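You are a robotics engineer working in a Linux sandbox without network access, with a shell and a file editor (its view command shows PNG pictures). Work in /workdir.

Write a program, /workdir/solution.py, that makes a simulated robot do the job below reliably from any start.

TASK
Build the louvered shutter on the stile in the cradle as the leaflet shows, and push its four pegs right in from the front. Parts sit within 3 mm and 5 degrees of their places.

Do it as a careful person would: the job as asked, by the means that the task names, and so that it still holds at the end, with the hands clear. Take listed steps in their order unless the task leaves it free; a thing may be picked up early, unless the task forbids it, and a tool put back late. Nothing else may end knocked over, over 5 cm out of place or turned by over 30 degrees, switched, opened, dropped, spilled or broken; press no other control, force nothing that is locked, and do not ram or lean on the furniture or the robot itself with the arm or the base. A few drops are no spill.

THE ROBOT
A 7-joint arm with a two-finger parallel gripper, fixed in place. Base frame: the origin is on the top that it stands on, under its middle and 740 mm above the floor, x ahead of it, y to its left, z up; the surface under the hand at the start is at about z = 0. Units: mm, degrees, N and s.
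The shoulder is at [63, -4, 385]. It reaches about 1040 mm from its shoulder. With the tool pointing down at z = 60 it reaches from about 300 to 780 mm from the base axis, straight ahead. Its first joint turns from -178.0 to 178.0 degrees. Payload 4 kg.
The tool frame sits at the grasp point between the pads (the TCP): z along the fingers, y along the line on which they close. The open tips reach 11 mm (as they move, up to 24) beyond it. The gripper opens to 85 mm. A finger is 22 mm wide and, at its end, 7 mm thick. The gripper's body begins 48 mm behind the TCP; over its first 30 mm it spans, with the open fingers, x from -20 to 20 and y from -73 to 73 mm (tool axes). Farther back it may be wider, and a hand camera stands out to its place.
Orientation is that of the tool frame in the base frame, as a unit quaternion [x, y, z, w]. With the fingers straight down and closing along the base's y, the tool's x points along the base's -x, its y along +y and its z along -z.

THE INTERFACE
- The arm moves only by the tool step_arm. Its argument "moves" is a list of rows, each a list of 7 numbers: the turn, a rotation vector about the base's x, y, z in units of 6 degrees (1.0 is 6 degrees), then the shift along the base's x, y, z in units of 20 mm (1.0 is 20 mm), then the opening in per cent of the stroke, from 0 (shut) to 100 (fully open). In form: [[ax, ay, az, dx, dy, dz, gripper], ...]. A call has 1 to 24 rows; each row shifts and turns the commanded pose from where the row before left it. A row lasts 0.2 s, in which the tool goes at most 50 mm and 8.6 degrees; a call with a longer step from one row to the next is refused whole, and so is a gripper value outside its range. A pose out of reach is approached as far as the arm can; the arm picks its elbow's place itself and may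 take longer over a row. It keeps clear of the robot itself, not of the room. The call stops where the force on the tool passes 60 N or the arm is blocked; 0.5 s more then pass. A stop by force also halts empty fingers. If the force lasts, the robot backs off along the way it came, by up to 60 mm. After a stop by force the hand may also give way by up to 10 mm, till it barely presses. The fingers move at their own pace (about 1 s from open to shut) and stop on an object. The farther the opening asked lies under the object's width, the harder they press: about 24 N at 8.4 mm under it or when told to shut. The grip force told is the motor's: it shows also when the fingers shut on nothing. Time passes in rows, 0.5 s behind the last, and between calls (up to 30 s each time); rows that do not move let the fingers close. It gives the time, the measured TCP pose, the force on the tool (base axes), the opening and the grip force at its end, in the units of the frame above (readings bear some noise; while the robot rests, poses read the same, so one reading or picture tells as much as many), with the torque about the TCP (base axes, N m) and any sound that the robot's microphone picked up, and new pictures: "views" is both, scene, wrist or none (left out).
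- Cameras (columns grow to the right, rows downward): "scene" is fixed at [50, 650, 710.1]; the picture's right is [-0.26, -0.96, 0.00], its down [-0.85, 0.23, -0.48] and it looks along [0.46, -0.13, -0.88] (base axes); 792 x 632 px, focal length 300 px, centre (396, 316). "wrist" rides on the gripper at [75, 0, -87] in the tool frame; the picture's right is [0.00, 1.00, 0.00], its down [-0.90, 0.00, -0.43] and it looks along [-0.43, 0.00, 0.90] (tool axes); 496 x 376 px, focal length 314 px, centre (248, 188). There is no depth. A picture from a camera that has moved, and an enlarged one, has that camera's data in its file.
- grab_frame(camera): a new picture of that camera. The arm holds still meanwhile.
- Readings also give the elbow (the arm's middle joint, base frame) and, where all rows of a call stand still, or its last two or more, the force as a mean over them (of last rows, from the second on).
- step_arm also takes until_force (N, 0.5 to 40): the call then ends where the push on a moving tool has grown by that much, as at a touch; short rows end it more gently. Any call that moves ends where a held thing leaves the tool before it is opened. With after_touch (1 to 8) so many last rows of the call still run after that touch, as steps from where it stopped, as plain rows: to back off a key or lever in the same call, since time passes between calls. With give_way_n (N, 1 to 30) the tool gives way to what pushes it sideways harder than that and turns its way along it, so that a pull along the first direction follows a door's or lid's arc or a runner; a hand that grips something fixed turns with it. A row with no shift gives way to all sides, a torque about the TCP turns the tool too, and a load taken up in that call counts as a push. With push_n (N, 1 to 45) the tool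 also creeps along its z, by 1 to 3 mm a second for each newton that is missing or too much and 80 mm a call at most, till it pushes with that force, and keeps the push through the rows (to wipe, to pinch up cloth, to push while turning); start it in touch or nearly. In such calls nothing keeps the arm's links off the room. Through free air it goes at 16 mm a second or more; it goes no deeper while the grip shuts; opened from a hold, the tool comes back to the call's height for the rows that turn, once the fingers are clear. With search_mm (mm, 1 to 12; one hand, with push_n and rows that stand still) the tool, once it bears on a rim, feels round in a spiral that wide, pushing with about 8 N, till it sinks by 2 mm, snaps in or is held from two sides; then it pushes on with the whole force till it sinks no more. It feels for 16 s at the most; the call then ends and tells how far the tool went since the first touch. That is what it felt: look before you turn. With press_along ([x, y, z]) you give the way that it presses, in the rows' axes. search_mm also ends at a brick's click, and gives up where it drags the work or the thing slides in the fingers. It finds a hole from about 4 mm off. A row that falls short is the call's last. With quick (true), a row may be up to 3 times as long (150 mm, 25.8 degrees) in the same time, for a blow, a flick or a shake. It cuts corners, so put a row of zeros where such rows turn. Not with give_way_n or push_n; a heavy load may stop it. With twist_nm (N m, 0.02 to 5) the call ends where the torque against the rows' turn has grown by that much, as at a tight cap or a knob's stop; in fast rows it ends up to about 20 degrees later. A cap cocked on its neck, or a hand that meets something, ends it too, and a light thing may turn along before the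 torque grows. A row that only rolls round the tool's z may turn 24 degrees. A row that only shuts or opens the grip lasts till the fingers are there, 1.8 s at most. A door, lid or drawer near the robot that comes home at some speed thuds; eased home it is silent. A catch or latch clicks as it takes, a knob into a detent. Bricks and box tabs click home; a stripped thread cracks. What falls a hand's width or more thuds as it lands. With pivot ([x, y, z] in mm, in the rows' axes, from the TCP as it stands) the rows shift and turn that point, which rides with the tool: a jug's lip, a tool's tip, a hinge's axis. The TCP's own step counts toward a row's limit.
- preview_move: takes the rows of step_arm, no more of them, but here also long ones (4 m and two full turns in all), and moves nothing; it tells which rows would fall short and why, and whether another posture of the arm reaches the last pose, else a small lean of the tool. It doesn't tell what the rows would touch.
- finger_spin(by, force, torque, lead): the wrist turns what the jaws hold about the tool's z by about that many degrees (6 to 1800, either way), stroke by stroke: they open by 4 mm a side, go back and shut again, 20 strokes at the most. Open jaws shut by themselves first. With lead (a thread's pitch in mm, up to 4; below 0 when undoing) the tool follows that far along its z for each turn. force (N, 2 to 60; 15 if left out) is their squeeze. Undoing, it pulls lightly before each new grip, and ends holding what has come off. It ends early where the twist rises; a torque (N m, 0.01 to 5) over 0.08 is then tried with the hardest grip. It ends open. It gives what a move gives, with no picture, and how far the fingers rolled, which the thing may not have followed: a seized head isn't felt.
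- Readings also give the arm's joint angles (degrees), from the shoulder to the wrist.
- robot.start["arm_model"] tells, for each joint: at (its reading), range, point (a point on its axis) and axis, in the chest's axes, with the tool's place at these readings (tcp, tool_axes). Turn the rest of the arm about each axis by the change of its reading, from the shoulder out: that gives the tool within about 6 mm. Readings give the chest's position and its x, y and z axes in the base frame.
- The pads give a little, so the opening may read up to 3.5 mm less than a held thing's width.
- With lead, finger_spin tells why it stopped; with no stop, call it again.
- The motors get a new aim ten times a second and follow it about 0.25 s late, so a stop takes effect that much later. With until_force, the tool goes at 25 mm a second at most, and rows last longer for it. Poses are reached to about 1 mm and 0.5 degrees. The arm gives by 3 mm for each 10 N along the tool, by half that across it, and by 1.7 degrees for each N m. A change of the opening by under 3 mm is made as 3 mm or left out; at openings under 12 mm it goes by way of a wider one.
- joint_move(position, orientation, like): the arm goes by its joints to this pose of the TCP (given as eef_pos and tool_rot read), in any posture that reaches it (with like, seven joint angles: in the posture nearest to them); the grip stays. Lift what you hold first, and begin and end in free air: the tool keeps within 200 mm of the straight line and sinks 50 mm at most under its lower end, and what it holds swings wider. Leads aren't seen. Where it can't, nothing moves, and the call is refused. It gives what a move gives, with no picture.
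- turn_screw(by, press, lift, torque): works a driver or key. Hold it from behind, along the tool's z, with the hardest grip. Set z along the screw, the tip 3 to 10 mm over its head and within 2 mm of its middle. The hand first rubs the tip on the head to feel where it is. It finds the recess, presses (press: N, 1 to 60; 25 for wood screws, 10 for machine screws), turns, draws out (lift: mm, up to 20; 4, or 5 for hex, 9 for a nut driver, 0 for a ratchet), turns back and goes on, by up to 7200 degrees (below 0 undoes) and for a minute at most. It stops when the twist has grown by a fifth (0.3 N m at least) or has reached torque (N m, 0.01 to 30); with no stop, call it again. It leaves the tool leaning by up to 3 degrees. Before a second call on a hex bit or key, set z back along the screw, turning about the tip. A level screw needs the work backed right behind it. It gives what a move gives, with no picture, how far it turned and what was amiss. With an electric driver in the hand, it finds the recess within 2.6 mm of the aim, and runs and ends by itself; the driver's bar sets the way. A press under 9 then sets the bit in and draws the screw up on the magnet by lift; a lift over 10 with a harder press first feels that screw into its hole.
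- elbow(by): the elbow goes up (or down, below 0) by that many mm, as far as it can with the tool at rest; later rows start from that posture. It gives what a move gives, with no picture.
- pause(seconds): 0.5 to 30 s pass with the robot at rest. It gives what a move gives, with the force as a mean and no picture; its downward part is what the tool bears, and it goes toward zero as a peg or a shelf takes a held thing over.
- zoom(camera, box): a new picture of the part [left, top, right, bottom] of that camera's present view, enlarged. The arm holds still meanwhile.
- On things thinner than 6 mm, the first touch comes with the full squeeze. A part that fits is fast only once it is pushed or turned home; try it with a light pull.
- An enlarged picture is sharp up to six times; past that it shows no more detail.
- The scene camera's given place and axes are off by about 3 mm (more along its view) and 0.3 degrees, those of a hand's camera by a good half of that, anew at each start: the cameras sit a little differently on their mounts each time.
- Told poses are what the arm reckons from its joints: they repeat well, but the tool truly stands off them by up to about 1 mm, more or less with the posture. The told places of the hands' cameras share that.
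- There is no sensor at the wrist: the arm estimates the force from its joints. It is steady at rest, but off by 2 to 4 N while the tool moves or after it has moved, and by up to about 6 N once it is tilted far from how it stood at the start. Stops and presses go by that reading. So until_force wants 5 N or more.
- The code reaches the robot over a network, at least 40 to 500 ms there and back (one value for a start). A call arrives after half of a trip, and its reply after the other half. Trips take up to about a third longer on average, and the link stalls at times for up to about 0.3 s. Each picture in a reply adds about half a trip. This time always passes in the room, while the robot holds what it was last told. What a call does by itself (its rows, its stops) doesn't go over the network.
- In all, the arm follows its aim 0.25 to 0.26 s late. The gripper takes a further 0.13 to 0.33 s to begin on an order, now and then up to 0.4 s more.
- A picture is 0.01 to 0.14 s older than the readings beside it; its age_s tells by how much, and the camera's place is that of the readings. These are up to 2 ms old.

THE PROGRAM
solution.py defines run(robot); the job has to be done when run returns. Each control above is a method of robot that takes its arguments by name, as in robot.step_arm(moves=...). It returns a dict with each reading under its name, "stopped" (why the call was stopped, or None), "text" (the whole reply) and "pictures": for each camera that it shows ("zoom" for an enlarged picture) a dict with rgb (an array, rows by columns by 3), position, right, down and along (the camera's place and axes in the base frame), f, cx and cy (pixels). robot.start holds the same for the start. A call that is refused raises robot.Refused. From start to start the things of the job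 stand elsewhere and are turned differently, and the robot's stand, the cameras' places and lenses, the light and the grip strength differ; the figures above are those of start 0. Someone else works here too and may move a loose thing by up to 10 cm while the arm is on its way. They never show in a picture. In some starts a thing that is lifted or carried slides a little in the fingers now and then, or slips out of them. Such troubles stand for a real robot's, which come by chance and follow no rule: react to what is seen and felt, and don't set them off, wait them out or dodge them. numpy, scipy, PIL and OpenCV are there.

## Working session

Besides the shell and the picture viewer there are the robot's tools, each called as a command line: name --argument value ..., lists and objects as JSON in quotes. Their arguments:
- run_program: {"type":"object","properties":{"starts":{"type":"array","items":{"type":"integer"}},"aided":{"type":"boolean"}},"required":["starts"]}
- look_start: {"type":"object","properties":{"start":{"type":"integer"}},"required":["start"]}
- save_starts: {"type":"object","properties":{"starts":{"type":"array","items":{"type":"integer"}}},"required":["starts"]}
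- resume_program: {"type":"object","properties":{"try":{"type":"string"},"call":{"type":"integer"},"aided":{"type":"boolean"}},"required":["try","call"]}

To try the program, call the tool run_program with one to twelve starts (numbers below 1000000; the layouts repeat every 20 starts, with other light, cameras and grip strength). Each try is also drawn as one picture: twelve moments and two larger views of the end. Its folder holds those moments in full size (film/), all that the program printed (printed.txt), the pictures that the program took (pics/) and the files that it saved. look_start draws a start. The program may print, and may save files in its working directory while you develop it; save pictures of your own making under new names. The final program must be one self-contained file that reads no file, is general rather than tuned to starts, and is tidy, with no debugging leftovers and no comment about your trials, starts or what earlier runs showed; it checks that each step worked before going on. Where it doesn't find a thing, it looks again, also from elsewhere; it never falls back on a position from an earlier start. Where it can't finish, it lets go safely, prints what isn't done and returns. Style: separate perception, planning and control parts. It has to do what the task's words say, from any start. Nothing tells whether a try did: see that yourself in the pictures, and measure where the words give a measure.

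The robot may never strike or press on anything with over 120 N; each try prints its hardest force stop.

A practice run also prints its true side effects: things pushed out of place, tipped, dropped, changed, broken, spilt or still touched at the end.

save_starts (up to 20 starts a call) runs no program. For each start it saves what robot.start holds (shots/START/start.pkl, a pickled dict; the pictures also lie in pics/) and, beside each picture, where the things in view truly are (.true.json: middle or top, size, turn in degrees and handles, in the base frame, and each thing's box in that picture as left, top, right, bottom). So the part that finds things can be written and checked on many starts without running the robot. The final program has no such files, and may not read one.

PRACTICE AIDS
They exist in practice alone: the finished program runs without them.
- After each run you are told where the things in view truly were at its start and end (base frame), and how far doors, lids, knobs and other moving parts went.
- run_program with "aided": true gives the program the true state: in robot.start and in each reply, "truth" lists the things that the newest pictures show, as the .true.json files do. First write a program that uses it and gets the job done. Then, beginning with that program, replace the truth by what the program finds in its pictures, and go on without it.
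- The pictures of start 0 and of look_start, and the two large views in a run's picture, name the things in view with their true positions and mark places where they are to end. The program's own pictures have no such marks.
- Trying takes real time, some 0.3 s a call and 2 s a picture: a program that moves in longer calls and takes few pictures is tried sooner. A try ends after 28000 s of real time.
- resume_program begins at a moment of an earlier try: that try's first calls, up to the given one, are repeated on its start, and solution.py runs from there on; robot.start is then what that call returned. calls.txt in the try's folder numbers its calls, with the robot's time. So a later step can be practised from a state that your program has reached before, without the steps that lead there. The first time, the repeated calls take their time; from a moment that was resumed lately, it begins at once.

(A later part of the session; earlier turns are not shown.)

```bash
cd /workdir; cat src/m_arm.py src/n_look.py src/p_hand.py
```

```text
# =============================================================================
# Control
# =============================================================================


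class Arm:
    """The robot, with a record of the pose and the opening last asked of it and of what it holds."""

    STROKE = 85.0

    def __init__(self, robot, planner):
        self.robot, self.planner = robot, planner
        self.reading = robot.start
        self.aim = self.pose
        self.opening = self.STROKE
        self.mount = Pose()
        self.held, self.grip, self.held_width = None, None, 0.0
        self.first_view = View(robot.start["pictures"]["wrist"])
        self.camera = self.pose.inverse() @ self.first_view.told

    @property
    def pose(self):
        return Pose(self.reading["eef_pos"], Rotation.from_quat(self.reading["tool_rot"]).as_matrix())

    @property
    def joints(self):
        return np.array(self.reading["joint angles"], float)

    @property
    def force(self):
        return np.array(self.reading["ft_force"], float)

    @property
    def width(self):
        return self.reading["width"]

    def _row(self, start, end):
        row = [*rotvec_of(end.R @ start.R.T) / 6, *(end.p - start.p) / 20, 100 * self.opening / self.STROKE]
        return [float(value) for value in row]

    def _aim_after(self, stop, poses):
        """Where the robot's commanded pose is after a call through these poses."""
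        if not stop:
            return poses[-1]
        row = re.search(r"row (\d+).*row's line", stop)
        if row is None:
            return self.pose
        start, end = poses[int(row[1]) - 1], poses[int(row[1])]
        line = end.p - start.p
        return start.toward(end, (self.pose.p - start.p) @ line / max(line @ line, 1e-6))

    def _note(self, reading, poses):
        """Takes in the reply to a move through the poses. False if the robot stopped on the way."""
        self.reading = reading
        self.aim = self._aim_after(reading["stopped"], poses)
        if self.held is not None and (self.width < self.held_width - 6 or "left the tool" in (reading["stopped"] or "")):
            name, self.held = self.held.kind.name, None
            raise Setback(f"the {name} slipped out of the fingers")
        return not reading["stopped"]

    def follow(self, poses, **options):
        """One row to each pose in turn. False if the robot stopped on the way."""
        for first in range(0, len(poses), 24):
            batch = [self.aim, *poses[first:first + 24]]
            rows = [self._row(*pair) for pair in zip(batch, batch[1:])]
            if not self._note(self.robot.step_arm(moves=rows, **options), batch):
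                return False
        return True

    def move(self, *poses, step=30.0, spin=7.5, **options):
        """Along straight lines through the poses. False if the robot stopped on the way."""
        stops = [self.aim, *poses]
        return self.follow([pose for pair in zip(stops, stops[1:]) for pose in straight(*pair, step, spin)], **options)

    def steered(self, goal):
        """The pose to ask for in order to reach the goal, given how the arm now lags behind its aim."""
        pose = self.pose
        return Pose(goal.p + self.aim.p - pose.p, self.aim.R @ pose.R.T @ goal.R)

    def _swing(self, pose, joints):
        """By an even turn of all joints to a pose. False if the robot stopped on the way."""
        try:
            reading = self.robot.joint_move(position=pose.p.tolist(), like=joints.tolist(),
                                            orientation=Rotation.from_matrix(pose.R).as_quat().tolist())
        except self.robot.Refused:
            return self.move(*(step for step, _ in self.planner.kinematics.sweep(self.joints, joints)[:-1]), pose)
        return self._note(reading, [self.aim, pose])

    def travel(self, goal, opening=None):
        """To the goal by a clear route, the fingers going to the opening meanwhile."""
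        start, regrip = self.aim, opening is not None and abs(opening - self.opening) > 1
        gap = max(self.width, opening) if regrip else self.width
        (top, _), *stations = Trip(self.planner, start, self.joints, goal, gap, self.held).stations()
        self.opening = opening if regrip else self.opening
        arrived = (top is start or self.move(top, step=45)) and all(self._swing(*station) for station in stations)
        if arrived and (self.aim is not goal or (regrip and top is start)):
            arrived = self.move(goal, step=45)
        if not arrived or np.linalg.norm(self.pose.p - goal.p) > 5:
            raise Setback("the arm fell short of its goal")

    def feel(self, goal, step=5.0, force=10.0):
        """Slowly in a straight line until something is in the way. Returns how far the tool fell short."""
        way, end = unit(goal.p - self.aim.p), goal.p + self.pose.p - self.aim.p
        for _ in range(4):
            start = self.pose
            if self.move(goal, step=step, until_force=force) or (self.pose.p - start.p) @ way < 0.7:
                break
        return (end - self.pose.p) @ way

    def set_opening(self, opening):
        self.opening = opening
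        self.follow([self.aim])
        return self.width

    def release(self, slack):
        """Opens the fingers a little, and returns the part that they held, at its present pose."""
        part, self.held = self.carried, None
        self.set_opening(max(self.held_width, self.grip.width) + slack)
        return part

    @property
    def carried(self):
        """The held part in the base frame."""
        return Part(self.held.kind, self.pose @ self.held.pose)

    def holding_at(self, pose):
        """The tool's pose when the held part is at this one."""
        return pose @ self.held.pose.inverse()

    def view(self, points=None):
        """A picture from the hand camera, enlarged round the points if there are any."""
        if points is None:
            picture = self.robot.grab_frame(camera="wrist")["pictures"]["wrist"]
        else:
            box = self.first_view.box_round(points, self.pose @ self.camera @ self.mount)
            picture = self.robot.zoom(camera="wrist", box=box)["pictures"]["zoom"]
        return View(picture, self.mount, hand_solid(self.width).at(self.pose))


class Lookout:
    """Takes the hand camera about and keeps the world up to date."""

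    OVERVIEW = ((-380, -90), (400, -30), (200, 150), (0, -100))
    SECOND_OVERVIEW = ((-200, 120), (-200, -170), (250, -150), (420, 120), (0, 150))
    UNKNOWN = Solid.box((-2000, 2000), (-2000, 2000), (0, 300))

    def __init__(self, arm):
        self.arm, self.planner, self.world = arm, arm.planner, arm.planner.world
        self.table = None

    def look_at(self, points, distance, enlarged=False, **options):
        """A list with a view of the points, or an empty one if the arm can't get to see them."""
        arm, points = self.arm, np.atleast_2d(points)
        for pose in self.planner.viewpoints(points, distance, arm.joints, arm.STROKE, **options)[:3]:
            try:
                arm.travel(pose, arm.STROKE if arm.held is None else None)
            except Setback:
                continue
            view = arm.view(points if enlarged else None)
            if arm.held is not None:
                view.clear *= view.free_of(arm.carried.solid.grown(3))
            return [view]
        return []

    def overview(self, places):
        """Views from high up of places on the table, given in the lower stile's frame."""
        return [view for x, y in places for view in self.look_at(self.world.stile([x, y, -36]), 560)]

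    def view_ends(self, part):
        """Close views of a long part's two ends."""
        return [view for end in (-1, 1) for view in self.look_at(part.pose(end * part.kind.half[0] * EX), 240)]

    def find_cradle(self):
        """Looks round until the lower stile is seen, and returns that view."""
        foot = self.planner.kinematics.shoulder * [1, 1, 0]
        for angle in (30, -10, 70, -50, 110):
            centre = foot + 350 * heading(angle)
            for view in self.look_at(centre, 560):
                self.world.stile = find_lower_stile(view, centre, foot)
                if self.world.stile is not None:
                    return view
        raise Setback("the cradle is not to be seen")

    def first_survey(self):
        """Finds the cradle and the leaflet, calibrates the camera on the lower stile, and finds the parts."""
        arm, world = self.arm, self.world
        world.fixtures["leaflet"] = self.UNKNOWN
        views = [self.find_cradle(), *self.overview(self.OVERVIEW)]
        self.table = np.median([table_colour(view) for view in views], axis=0)
        leaflet = find_leaflet(views, self.table, world.stile)
        if leaflet is None:
            views += self.overview(self.SECOND_OVERVIEW)
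            leaflet = find_leaflet(views, self.table, world.stile)
        world.fixtures["leaflet"] = Solid() if leaflet is None else LEAFLET.at(leaflet)
        close = [view for yaw in (0, -80, 80)
                 for view in self.look_at(world.stile(18 * EZ), 300, yaws=(yaw, yaw - 15, yaw + 15))]
        arm.mount, world.stile = calibrate(views + close, world.stile)
        world.fixtures["cradle"] = CRADLE.at(world.stile)
        world.built = [Part(LOWER_STILE, world.stile)]
        for view in views:
            view.remount(arm.mount)
        self._find_lying(views)
        if self.missing():
            self._find_lying(views + self.overview(self.SECOND_OVERVIEW))
        world.mark_table()
        for kind in self.missing():
            self._search(kind, views, world.stile.p, [])

    def survey(self):
        """Finds all loose parts anew, and looks closely for those that are not where they were."""
        world, near = self.world, self.arm.pose.p
        former, views = world.loose, []
        for places in (self.OVERVIEW, self.SECOND_OVERVIEW):
            views += self.overview(places)
            self._find_lying(views)
            found = world.loose
            world.loose = [part for part in former if any(part.lies_like(other.pose, 8) for other in found)]
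            for kind in self.missing():
                self._search(kind, views, near, [part.pose.p for part in found if part.kind is kind])
            former = world.loose
            if not self.missing():
                return

    def examine(self, kind, spot):
        """Looks at a spot from three sides for a part, however it lies. True if there is one."""
        world, views = self.world, []
        points = spot * [1, 1, 0] + [[x, y, 25] for x in (-30, 30) for y in (-30, 30)]
        for _ in range(3):
            views += self.look_at(points, 240 + 0.6 * kind.length, unlike=[view.camera.p for view in views])
        part = len(views) > 1 and find_stray(views, kind, self.table, spot, world.lookalikes(kind), world.solid())
        if part:
            world.loose.append(part)
        return bool(part)

    def missing(self):
        return [kind for kind in (UPPER_STILE, RAIL, SLAT, PEG) if self.world.missing(kind, self.arm.held) > 0]

    def _find_lying(self, views):
        """Finds anew the loose parts that lie in the usual ways."""
        world = self.world
        hidden = sum([part.solid for part in world.built[1:]], STAND + world.fixtures["leaflet"])
        world.loose = []
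        for kind in self.missing():
            world.loose += find_parts(views, kind, world.missing(kind, self.arm.held), self.table,
                                      world.stile(-30 * EY), world.solid(), hidden)

    def _search(self, kind, views, near, likely):
        """Examines the likely places, then those where the views show something unexplained, nearest first."""
        world, tried = self.world, []
        while kind in self.missing() and len(tried) < 3:
            known = world.lookalikes(kind)
            spots = stray_spots(views, kind, self.table, world.stile(-30 * EY), known)
            spots.sort(key=lambda spot: np.linalg.norm((spot[1] - near)[:2]) / 800 - spot[0])
            spots = [spot for spot in likely + [spot for _, spot in spots]
                     if world.overhang(spot[None])[0] < 70 and known.distance(spot[None])[0] > -1
                     and all(np.linalg.norm(spot - other) > 70 for other in tried)]
            if not spots:
                return
            if not self.examine(kind, spots[0]):
                tried.append(spots[0])
            likely = [spot for spot in likely if spot is not spots[0]]


class Porter:
    """Picks parts up and lays them down."""

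    def __init__(self, arm, handling, lookout):
        self.arm, self.handling, self.lookout, self.world = arm, handling, lookout, handling.world

    def fetch(self, kind, grips):
        """Gets a part of this kind into one of the grips, by way of a better place if need be."""
        laid = self.put_down(grips) if self.arm.held else None
        for _ in range(8):
            parts = [laid] if laid else self.handling.next_parts(kind)
            if not parts:
                raise Setback(f"no {kind.name} is to be seen")
            picks = self.handling.picks(parts, grips)
            if not picks or (picks[0].cost > 4 and not laid):
                laid = self.rearrange(parts, grips)
            elif self.take(picks[0]):
                return
        raise Setback(f"the {kind.name} lies badly")

    def put_down(self, grips):
        """Lays the held part where one of the grips can take it, and returns it as it lies."""
        arm = self.arm
        plan = self.handling.best_rest(arm.carried, [Pick(arm.carried, arm.carried.pose, arm.grip, 0.0)], grips)
        if plan is None:
            raise Setback(f"no place to lay the {arm.held.kind.name} down")
        return self.lay(plan[1])

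    def put_aside(self):
        """Lays the held part on the nearest free place, or lets it go from as low as the hand gets."""
        arm, obstacles = self.arm, self.world.solid()
        rests = self.handling.table_rests(arm.carried)
        for rest in (rest.shifted(lift * EZ) for lift in (0, 15, 30, 45) for rest in rests):
            if np.isfinite(self.handling.planner.cost(arm.holding_at(rest), arm.width + 8, obstacles, 2.0)):
                return self.lay(rest)
        raise Setback(f"no place to lay the {arm.held.kind.name} down")

    def rearrange(self, parts, grips):
        """Makes one of the parts easier to take by the grips. Returns it if it is now ready for them."""
        plan = self.handling.transfer(parts, grips)
        if plan:
            return self.lay(plan[1]) if self.take(plan[0]) else None
        part, plan = parts[0], self.handling.turn_over(parts[0])
        if plan is None:
            self.drag(part)
        elif self.take(plan[0]):
            part = self.lay(plan[1])
        self.world.loose.remove(part)
        if not self.lookout.examine(part.kind, part.pose.p):
            raise Setback(f"the {part.kind.name} is not where it was left")
        return None

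    def drag(self, part):
        """Draws a part over the table with the shut fingertips."""
        arm, plan = self.arm, self.handling.drag(part)
        if plan is None:
            self.world.loose.remove(part)
            raise Setback(f"no way to take the {part.kind.name}")
        touch, shift = plan
        arm.travel(touch.shifted(50 * EZ), 0)
        arm.move(touch.shifted(14 * EZ))
        arm.feel(touch.shifted(-min(10, part.pose.p[2]) * EZ))
        pressed = arm.aim.shifted(-2.5 * EZ)
        arm.move(pressed)
        arm.move(pressed.shifted(shift), step=5, until_force=20)
        part.pose = part.pose.shifted((arm.aim.p - pressed.p) * [1, 1, 0])
        arm.move(arm.aim.shifted(55 * EZ))

    def take(self, pick):
        """Looks at the part from just above, grips it and lifts it. False if it lies too differently for that."""
        arm, part, grip = self.arm, pick.part, pick.grip
        obstacles = self.world.solid(part)
        views = self.lookout.view_ends(part) if part.kind is UPPER_STILE else []
        arm.travel(pick.hover, grip.opening)
        views.append(arm.view())
        fit = fit_lying(views, part.kind, pick.stance, obstacles, (12.0, 6.0, 3.0, 1.5, 0.7)[len(views) == 1:])
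        if fit.support < 0.55 or fit.end_support < 0.25:
            self.world.loose.remove(part)
            raise Setback(f"the {part.kind.name} is not where it was")
        part.pose = fit.pose
        pick = self.handling.pick(part, fit.pose, grip, obstacles)
        if not np.isfinite(pick.cost):
            return False
        if np.linalg.norm(pick.hover.p - arm.aim.p) > 3:
            arm.move(pick.hover)
        self.world.loose.remove(part)
        if arm.feel(pick.tool) > 3:
            raise Setback(f"something is in the way of the fingers at the {part.kind.name}")
        if not grip.width - 5 < arm.set_opening(0) < grip.width + 4:
            arm.set_opening(grip.opening)
            raise Setback(f"the fingers missed the {part.kind.name}")
        arm.held = Part(part.kind, grip.closed.inverse().shifted(arm.pose.local(pick.tool.p) * [1, 0, 1]))
        arm.grip, arm.held_width = grip, arm.width
        arm.move(pick.hover.shifted(10 * EZ))
        return True

    def check_hold(self, view):
        """Finds how the part sits in the fingers now. False if the picture doesn't tell."""
        arm = self.arm
        fit = fit_held([view], arm.held, arm.pose, self.world.solid())
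        if fit.support > 0.45:
            arm.held.pose = arm.pose.inverse() @ fit.pose
        return fit.support > 0.45

    def lay(self, rest):
        """Lays the held part down, and returns it as it lies."""
        arm, ground = self.arm, self.world.solid()
        above = rest.shifted(max(35.0, 55.0 - rest(arm.held.kind.skin)[:, 2].min()) * EZ)
        arm.travel(arm.holding_at(above))
        view = arm.view()
        self.check_hold(view)
        if arm.held.kind is SLAT and rest.p[2] > 30:
            stage = self.world.all_of(UPPER_STILE)[0]
            if fit_placed([view], stage, self.world.solid(stage) + arm.carried.solid).support < 0.4:
                self.world.loose.remove(stage)
                raise Setback("the upper stile is not where it was")
        arm.move(arm.holding_at(above))
        arm.feel(arm.holding_at(rest.shifted(0.3 * EZ)))
        part = arm.release(8)
        part.pose = settled(part.kind, part.pose, ground)
        self.world.loose.append(part)
        back = arm.aim.shifted(-22 * arm.aim.z)
        arm.move(back, back.shifted((above.p[2] - rest.p[2] - 10) * EZ))
        return part
```

```bash
cd /workdir; cat src/r_job.py; cat dev/hook.py dev/inject.py dev/build.sh
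```

```text
# =============================================================================
# The job
# =============================================================================


class Builder:
    """The steps of the leaflet."""

    def __init__(self, robot):
        self.world = World()
        planner = Planner(Kinematics(robot.start), self.world)
        self.arm, self.handling = Arm(robot, planner), Handling(planner)
        self.lookout = Lookout(self.arm)
        self.porter = Porter(self.arm, self.handling, self.lookout)

    def sight(self, part, spot, radius):
        """Sees the held part and a built one round a spot in one picture; returns the built one's pose."""
        arm, held = self.arm, self.arm.carried
        ends = held.kind.solid.corners().reshape(-1, 3)
        ends[:, 0] = np.maximum(ends[:, 0], -11)
        around = np.array([[1, 0, 0.8], [-1, 0, -0.8]]) @ self.world.stile.R.T
        view = arm.view(np.vstack([held.pose(ends), spot + radius * around]))
        return self.locate(part, view)

    def locate(self, part, view):
        """Finds the held part and a built one in a view; returns the built one's pose."""
        arm = self.arm
        if not self.porter.check_hold(view):
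            raise Setback(f"the {arm.held.kind.name} has shifted in the fingers")
        fit = fit_placed([view], part, self.world.solid(part) + arm.carried.solid)
        return fit.pose if fit.support > 0.4 else part.pose

    def stand_in_stile(self, aim_for, depth, shove=0.0):
        """Brings the held part over its hole from the front and lowers it by the hole's depth.

        `aim_for` gives the part's final pose for a pose of the lower stile. With a `shove`, the part
        first tips back that far about its foot, which makes the slat behind it lean out of the way.
        """
        arm, stile = self.arm, self.world.stile
        aside = -22 * stile.y
        for attempt in range(3):
            seat = aim_for(stile)
            standoff = arm.holding_at(seat.shifted((depth + 10) * EZ + aside))
            arm.move(standoff) if attempt else arm.travel(standoff)
            seat = aim_for(self.sight(self.world.built[0], stile([stile.local(seat.p)[0], 0, 18]), 30))
            above = arm.holding_at(seat.shifted((depth + 10) * EZ))
            tipped = above.turned(-shove * seat.y, stile([stile.local(seat.p)[0], 0, 28]))
            arm.move(above, tipped, above, above.shifted(-6 * EZ), step=8, spin=2)
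            arm.move(arm.steered(arm.holding_at(seat.shifted((depth + 2) * EZ))))
            arm.feel(arm.steered(arm.holding_at(seat.shifted(-0.3 * EZ))), step=3)
            if arm.carried.pose.p[2] < seat.p[2] + min(4, depth - 4):
                return
            arm.move(arm.holding_at(seat.shifted((depth + 10) * EZ)))
        raise Setback(f"the {arm.held.kind.name} does not go in")

    def let_go(self, seat):
        """Leaves the held part in its seat and backs away."""
        arm = self.arm
        self.world.built.append(Part(arm.release(RELEASE_SLACK).kind, seat))
        arm.move(arm.aim.shifted(-12 * arm.aim.z), arm.aim.shifted(-45 * arm.aim.z), step=12)

    def fetch_for(self, kind, grips, seats, stops):
        """Fetches a part in a grip that suits one of the seats, and returns that seat's index."""
        self.porter.fetch(kind, self.handling.usable(grips, seats, stops))
        return np.argmin([self.handling.seat_cost(self.arm.holding_at(seat), kind.width + 6, stops) for seat in seats])

    def set_rail(self, mortise):
        seats = rail_seats(self.world.stile, mortise)
        side = self.fetch_for(RAIL, RAIL_GRIPS, seats, lambda tool: [tool.shifted(40 * EZ)])
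        self.stand_in_stile(lambda stile: rail_seats(stile, mortise)[side], 27)
        self.let_go(seats[side])

    def set_slat(self, slot):
        arm, seat = self.arm, slat_seat(self.world.stile, slot)
        self.porter.fetch(SLAT, [self.handling.slat_grip(slot)])

        def aim_for(stile):
            return self.handling.slat_release(stile, slot, arm.held.pose.inverse())[1]

        depth = SLOT_DEPTH - (aim_for(self.world.stile).p[2] - seat.p[2])
        self.stand_in_stile(aim_for, depth, 7.0 if slot and arm.grip is not SLAT_GRIPS[0] else 0.0)
        self.let_go(seat)

    def sight_rails(self, seat):
        """Takes the held upper stile past both rails; returns its seat as the hand camera sees it."""
        arm, stile, shifts = self.arm, self.world.stile, []
        for rail, tool in zip(self.world.built[1:3], self.handling.rail_sightings(arm.holding_at(seat))):
            arm.move(tool, step=45) if shifts else arm.travel(tool)
            shifts.append((self.locate(rail, arm.view()).p - rail.pose.p) * [1, 1, 0])
        twist = np.degrees((shifts[1] - shifts[0]) @ stile.y / np.ptp(MORTISE_X))
        return seat.shifted(np.mean(shifts, axis=0)).turned(twist * EZ)

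    def comb(self, seat, side, beyond):
        """Sweeps the slats' tops from one side to upright and beyond, with the flank of the held upper stile."""
        arm, stile = self.arm, self.world.stile
        away = side * stile.R @ heading(SLOT_ANGLE + 90)
        touch = arm.holding_at(seat.shifted(4.5 * EZ + side * COMB_OFFSET * stile.y))
        beside = touch.shifted(13 * away)
        arm.move(arm.aim.shifted((beside.p[2] + 36 - arm.aim.p[2]) * EZ), beside.shifted(36 * EZ), beside)
        arm.move(arm.steered(touch.shifted(-beyond * away)), step=1.2)
        arm.move(beside, beside.shifted(36 * EZ), step=12)

    def lower_stile(self, seat, height):
        """Lowers the held upper stile from a height toward its seat; returns how far above that it stops."""
        arm = self.arm
        above = arm.holding_at(seat.shifted(height * EZ))
        arm.move(arm.aim.shifted(max(0, above.p[2] - arm.aim.p[2]) * EZ), above.shifted(2 * EZ), step=12)
        arm.move(arm.steered(above))
        arm.feel(arm.steered(arm.holding_at(seat.shifted(-2 * EZ))), step=3)
        return arm.carried.pose.p[2] - seat.p[2]

    def fit_stile_on(self, seat):
        """Feels along for the tenons, then across for the slats. True if the held upper stile goes home."""
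        arm, stile = self.arm, self.world.stile
        for shift in (0, 3, -3, 6, -6, 9, -9):
            left = self.lower_stile(seat.shifted(shift * stile.x), 32)
            if left < 20:
                arm.held.pose = arm.held.pose.shifted(-shift * stile.x @ arm.pose.R)
                break
        for shift in (1.5, -1.5):
            if 4.5 < left < 20:
                left = self.lower_stile(seat.shifted(shift * stile.R @ heading(SLOT_ANGLE + 90)), 16)
        if left > 4.5:
            arm.move(arm.holding_at(seat.shifted(40 * EZ)), step=6)
        return left <= 4.5

    def set_upper_stile(self):
        seats = stile_seats(self.world.stile)
        seat = seats[self.fetch_for(UPPER_STILE, STILE_GRIPS, seats, self.handling.rail_sightings)]
        for side in (-1, 1, -1, 1):
            seen = self.sight_rails(seat)
            self.comb(seen, side, 7.5)
            self.comb(seen, -side, 0.0)
            if self.fit_stile_on(seen):
                return self.let_go(seats[0])
        raise Setback("the upper stile does not go on")

    def slide_peg_in(self, stile, mortise):
        """Slides the held peg into a hole of a stile, as far as it goes with a light push.

        The shutter's top sways back under that push, which lifts the upper holes a little.
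        """
        arm, seat = self.arm, peg_seat(stile, mortise)
        rise, least = (1.5, -9.0) if stile.kind is UPPER_STILE else (0.0, -6.0)
        for attempt, offset in enumerate(([0, 0, 0], [0, 0, 0.8], [0, 0.8, 0], [0, -0.8, 0], [0, 0, -0.8])):
            standoff = arm.holding_at(seat.shifted(-52 * seat.x))
            arm.move(standoff) if attempt else arm.travel(standoff)
            seen = self.sight(stile, seat(PEG.half[0] * EX), 25)
            seat = peg_seat(Part(stile.kind, seen), mortise)
            aim = seat @ Pose(offset)
            arm.move(arm.holding_at(aim.shifted(-35 * seat.x)), step=8)
            home = arm.steered(arm.holding_at(aim))
            short = self.handling.peg_release(seat, arm.held.pose.inverse())
            arm.move(home.shifted(-31 * seat.x + 0.3 * rise * EZ))
            arm.feel(home.shifted(-17 * seat.x + rise * EZ), step=2.5, force=14)
            arm.feel(home.shifted(-short * seat.x + 0.5 * rise * EZ), step=2.5, force=14)
            if seat.local(arm.carried.pose.p)[0] > min(least, -short - 2):
                return seat
            arm.move(home.shifted(-35 * seat.x), step=8)
        raise Setback("the peg does not go in")

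    def poke_peg(self, seat):
        """Pushes a lower peg with the shut fingertips; returns how far it still stands out."""
        arm = self.arm
        touch = self.handling.poke(seat)
        arm.travel(touch.shifted(-20 * seat.x), 0)
        arm.move(arm.aim)
        stands_out = arm.feel(arm.steered(touch.shifted(5 * seat.x)), step=3, force=14) - 5
        arm.move(touch.shifted(-20 * seat.x))
        return stands_out

    def pinch_peg(self, stile, mortise):
        """Pinches an upper peg and its stile together; returns how far the peg still stands out."""
        arm = self.arm
        tool = self.handling.pinch(stile, mortise)
        arm.travel(tool.shifted(45 * EZ), arm.STROKE)
        if arm.feel(tool) > 3:
            raise Setback("something is in the way of the fingers at the peg")
        width = arm.set_opening(0)
        arm.set_opening(arm.STROKE)
        arm.move(tool.shifted(45 * EZ))
        return width - UPPER_STILE.width - PEG_HEAD

    def set_peg(self, kind, mortise):
        stile = next(part for part in self.world.built if part.kind is kind)
        seat = peg_seat(stile, mortise)
        if not self.world.built[-1].lies_like(seat, 6):
            self.fetch_for(PEG, PEG_GRIPS, [seat.shifted(-9 * seat.x)], lambda tool: [tool.shifted(-44 * seat.x)])
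            self.let_go(self.slide_peg_in(stile, mortise))
        seat = self.world.built[-1].pose
        for _ in range(3):
            stands_out = self.pinch_peg(stile, mortise) if kind is UPPER_STILE else self.poke_peg(seat)
            if -4 < stands_out < 1.8:
                return
        raise Setback(f"the peg stands out by {stands_out:.0f} mm")

    def steps(self):
        """The job as a list of named steps."""
        return ([("finding the parts", self.lookout.first_survey)]
                + [(f"rail {i + 1}", functools.partial(self.set_rail, i)) for i in range(2)]
                + [(f"slat {i + 1}", functools.partial(self.set_slat, i)) for i in range(10)]
                + [("upper stile", self.set_upper_stile)]
                + [(f"peg {i + 1}", functools.partial(self.set_peg, *hole))
                   for i, hole in enumerate(itertools.product((LOWER_STILE, UPPER_STILE), range(2)))])

    def recover(self):
        """Gets the hand clear and looks at the table anew."""
        arm = self.arm
        arm.move(arm.aim.shifted(50 * EZ))
        if arm.held is None or self.lookout.missing():
            self.lookout.survey()

    def attempt(self, name, step):
        for attempt in range(7):
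            try:
                if attempt and self.world.built:
                    self.recover()
                step()
                return True
            except Setback as setback:
                print(f"{name}: {setback}")
        return False

    def withdraw(self):
        """Lays down whatever the hand still holds, and takes the hand well clear."""
        arm = self.arm
        try:
            if arm.held is not None:
                self.porter.put_aside()
        except Setback as setback:
            print(f"letting go: {setback}")
        if not (self.world.built and self.lookout.overview([(0, -100)])):
            arm.move(arm.aim.shifted(60 * EZ))


def run(robot):
    builder = Builder(robot)
    steps = builder.steps()
    while steps and builder.attempt(*steps[0]):
        steps.pop(0)
    builder.withdraw()
    print("Not done: " + ", ".join(name for name, _ in steps) if steps else "The shutter is built and pegged.")
# ---- development hooks: logging, checkpoints
import traceback
KINDS={k.name:k for k in (UPPER_STILE,RAIL,SLAT,PEG,LOWER_STILE)}
class Proxy:
    def __init__(s,r,n=0): s.r=r; s.start=r.start; s.n=n; s.t=r.start['time']; s.last=None; s.Refused=r.Refused
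    def __getattr__(s,name):
        f=getattr(s.r,name)
        def g(**k):
            s.n+=1
            try: out=f(**k)
            except s.r.Refused as e: log('REFUSED',name,str(e)[:200]); raise
            if name=='joint_move' and (VERB or np.abs(np.array(out['joint angles'])-k['like']).max()>12): log('jm',np.round(k['like']),np.round(out['joint angles']))
            pass; s.t=out.get('time',s.t) or s.t; s.last=out
            if name=='elbow': log('ELBOW',k,out['joint angles'],out['eef_pos'])
            if name in('grab_frame','zoom'): s.lastpic=s.n
            if out.get('stopped'): log('STOP',out['stopped'][:150],'F',out.get('ft_force'))
            for line in out.get('text','').split('\n'):
                if 'sound' in line.lower() or 'heard' in line.lower(): log('SOUND',line[:200])
            return out
        return g
PX=None; B=None; LOGF=None
def log(*a):
    global LOGF
    if LOGF is None: LOGF=open('log.txt','w')
    print('[%d %.0f]'%(PX.n,PX.t),*a,file=LOGF,flush=True)
def wrap(cls,name,after):
    f=getattr(cls,name) if cls else globals()[name]
    def g(*a,**k):
        r=f(*a,**k); after(r,*a,**k); return r
    setattr(cls,name,g) if cls else globals().__setitem__(name,g)
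def logfit(tag):
    def after(fit,views,*a,**k):
        if len(views)>3 and tag=='lying': return
        guess={'lying':lambda:a[1],'held':lambda:a[1]@a[0].pose,'built':lambda:a[0].pose}[tag]()
        kind=a[0] if tag=='lying' else a[0].kind
        log('fit',tag,kind.name,pp(fit.pose,guess),'sup %.2f end %.2f n %d'%(fit.support,fit.end_support,fit.count))
        try: Image.fromarray(fit_image(fit)).save('f%03d_%s_%s.jpg'%(PX.n,tag,kind.name.split()[0]),quality=88)
        except Exception as e: log('draw',e)
    return after
if 'NOHOOK' not in globals():
    wrap(None,'fit_lying',logfit('lying')); wrap(None,'fit_held',logfit('held')); wrap(None,'fit_placed',logfit('built'))
    wrap(Arm,'feel',lambda r,s,goal,*a,**k: log('feel',round(r,1),'err',(s.pose.p-goal.p).round(1),'F',s.force,'T',s.reading['wrist_torque']))
    wrap(Arm,'travel',lambda r,s,goal,*a,**k: log('travel',goal.p.round(),'err',(s.pose.p-goal.p).round(1),'q',s.joints.round().astype(int)) if np.linalg.norm(s.pose.p-goal.p)>1.5 or VERB else None)
    wrap(Arm,'set_opening',lambda r,s,o: log('opening',round(o,1),'->',r,'grip',s.reading['grip_force']))
    wrap(None,'find_stray',lambda r,views,kind,table,spot,*a: log('stray',kind.name,spot.round(),len(views),r and (pp(r.pose),r.pose.x.round(2),r.pose.z.round(2))))
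    wrap(Lookout,'survey',lambda r,s: log('survey',[(p.kind.name,p.pose.p.round().tolist()) for p in s.world.loose if p.stray],'missing',[k.name for k in s.missing()]))
    wrap(Builder,'poke_peg',lambda r,s,*a: log('poke',round(r,1)))
    wrap(Builder,'pinch_peg',lambda r,s,*a: log('pinch',round(r,1)))
    wrap(Builder,'lower_stile',lambda r,s,*a: log('lower_stile',round(r,1)))
    wrap(Handling,'drag',lambda r,s,p: log('dragplan',p.kind.name,r and (r[0].p.round(),r[0].z.round(2),np.round(r[1]))))
    wrap(Handling,'turn_over',lambda r,s,p: log('turnplan',p.kind.name,p.side,r and pp(r[1])))
    _init=Trip.__init__
    def _trip(s,planner,start,joints,goal,opening,held):
        global TRIP
        TRIP=(P2(start),joints,P2(goal),opening); _init(s,planner,start,joints,goal,opening,held)
    Trip.__init__=_trip
    def _chk(r,s,seat):
        part=s.world.built[-1]
        if part.kind is not PEG: log('check'); fit_placed([s.arm.view()],part,s.world.solid(part))
    if 'CHECK' in globals(): wrap(Builder,'let_go',_chk)
    _fs=find_stray
    def find_stray(views,kind,table,spot,known,ground):
        S=lambda x:(x.centres,x.halves,x.axes)
        pickle.dump(dict(views=[(v.rgb.astype(np.uint8),P2(v.camera),v.f,v.centre,v.clear.astype(np.uint8)) for v in views],kind=kind.name,table=table,spot=spot,known=S(known),ground=S(ground)),open('stray%d.pkl'%PX.n,'wb'))
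        return _fs(views,kind,table,spot,known,ground)
TRIP=None
VERB=False
def P2(p): return None if p is None else (p.p,p.R)
def dump(b,name):
    w,a=b.world,b.arm
    parts=lambda L:[(p.kind.name,P2(p.pose)) for p in L]
    strays=[p.stray for p in w.loose]
    d=dict(n=PX.n,trip=TRIP,strays=strays,fix={k:(v.centres,v.halves,v.axes) for k,v in w.fixtures.items()},loose=parts(w.loose),built=parts(w.built),stile=P2(w.stile),outline=w.table_outline,
      aim=P2(a.aim),opening=a.opening,mount=P2(a.mount),held=parts([a.held]) if a.held else None,hw=a.held_width,grip=a.grip and (P2(a.grip.pose),P2(a.grip.closed),a.grip.width,a.grip.opening),table=b.lookout.table,
      start={k:v for k,v in START.items() if k!='pictures'}|{'pictures':{'wrist':START['pictures']['wrist']}})
    pickle.dump(d,open('ck_%s.pkl'%name.replace(' ',''),'wb'))
def restore(robot,path):
    global START
    d=pickle.load(open(path,'rb')); now=robot.start; START=robot.start=d['start']; robot.n=d['n']
    b=Builder(robot); w,a=b.world,b.arm; parts=lambda L:[Part(KINDS[n],Pose(*p)) for n,p in L]
    w.fixtures={k:Solid(*v) for k,v in d['fix'].items() if k!='table'}; w.loose=parts(d['loose']); w.built=parts(d['built']); w.stile=Pose(*d['stile']); w.table_outline=d['outline']
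    a.aim=Pose(*d['aim']); a.opening=d['opening']; a.mount=Pose(*d['mount']); a.held=parts(d['held'])[0] if d['held'] else None; a.held_width=d['hw']; b.lookout.table=d['table']
    for p,f in zip(w.loose,d.get('strays',[])): p.stray=f
    a.reading=now if 'eef_pos' in now and 'joint angles' in now else robot.pause(seconds=0.5)
    return b
RESUME=None; UNTIL=None; AFTER=None
_print=print
def print(*a,**k):
    _print(*a,**k)
    if 'file' not in k and PX is not None:
        log('PRINT',*a)
        if B is not None and B.world.built: dump(B,'fail%d'%PX.n)
def run(robot):
    global PX,B,START
    PX=robot=Proxy(robot); START=robot.start
    B=builder=restore(robot,RESUME[0]) if RESUME else Builder(robot)
    steps=builder.steps(); names=[n for n,_ in steps]
    try:
        for name,step in steps[names.index(RESUME[1]) if RESUME else 0:names.index(UNTIL) if UNTIL else None]:
            log('=====',name)
            if builder.world.stile is not None: dump(builder,name)
            if not builder.attempt(name,step): print('FAILED at',name); break
        else:
            dump(builder,'end')
            if AFTER: AFTER(builder)
        if not UNTIL: builder.withdraw()
    except Exception: print(traceback.format_exc())
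    print('calls',PX.n,'time',PX.t)
# practice only: open the fingers at a random moment of a carry
class Inj: count=None; active=False; rng=None
def _drop(arm,poses):
    Inj.count=None; k=int(Inj.rng.integers(len(poses))); name=arm.held.kind.name; arm.held=None
    stops=[arm.aim,*poses[max(0,k-20):k+2]] if k<=20 else [arm.aim,*poses[:22]]
    stops+= [stops[-1]]*0
    rows=[arm._row(*p) for p in zip(stops,stops[1:])]
    for r in rows[-2:]: r[6]=min(100,(arm.held_width+14)/0.85)
    log('INJECT',name,'at',B.world.stile.local(stops[-1].p).round())
    arm._note(arm.robot.step_arm(moves=rows),stops); arm.move(arm.aim); arm.set_opening(0)
    raise Setback(f'the {name} slipped out of the fingers (injected)')
def _due(arm):
    if Inj.count is None or arm.held is None or not Inj.active: return False
    Inj.count-=1; return Inj.count<0
_follow,_swing,_travel,_take2=Arm.follow,Arm._swing,Arm.travel,Porter.take
def follow(s,poses,**o):
    if not o and _due(s): _drop(s,poses)
    return _follow(s,poses,**o)
def swing(s,pose,joints):
    if _due(s): _drop(s,straight(s.aim,pose,35,7) if np.abs(joints-s.joints).max()<25 else [q for a,b in zip([s.aim]+[p for p,_ in s.planner.kinematics.sweep(s.joints,joints)],[p for p,_ in s.planner.kinematics.sweep(s.joints,joints)]) for q in straight(a,b,45,8)])
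    return _swing(s,pose,joints)
def travel(s,*a):
    Inj.active=True
    try: return _travel(s,*a)
    finally:
        Inj.active=False
        if s.held is not None: Inj.count=None
def take(s,pick):
    if Inj.rng is None: Inj.rng=np.random.default_rng(SEED+int(abs(s.world.stile.p[0]*7+s.world.stile.p[1]*13)))
    ok=_take2(s,pick)
    Inj.count=int(Inj.rng.integers(3)) if ok and Inj.rng.random()<PDROP[pick.part.kind.name]*(0.5 if pick.part.stray else 1) else None
    return ok
Arm.follow,Arm._swing,Arm.travel,Porter.take=follow,swing,travel,take
#!/bin/bash
# usage: build.sh final | build.sh 'python lines'
cd /workdir
if [ "$1" = final ]; then cat src/*.py > solution.py; else (cat src/*.py dev/dbg.py; echo "$PRE"; cat dev/hook.py; echo "$1"; shift; for f in "$@"; do cat $f; done) > solution.py; fi
python3 -c "exec(compile(open('/workdir/solution.py').read(),'solution.py','exec'))"
```

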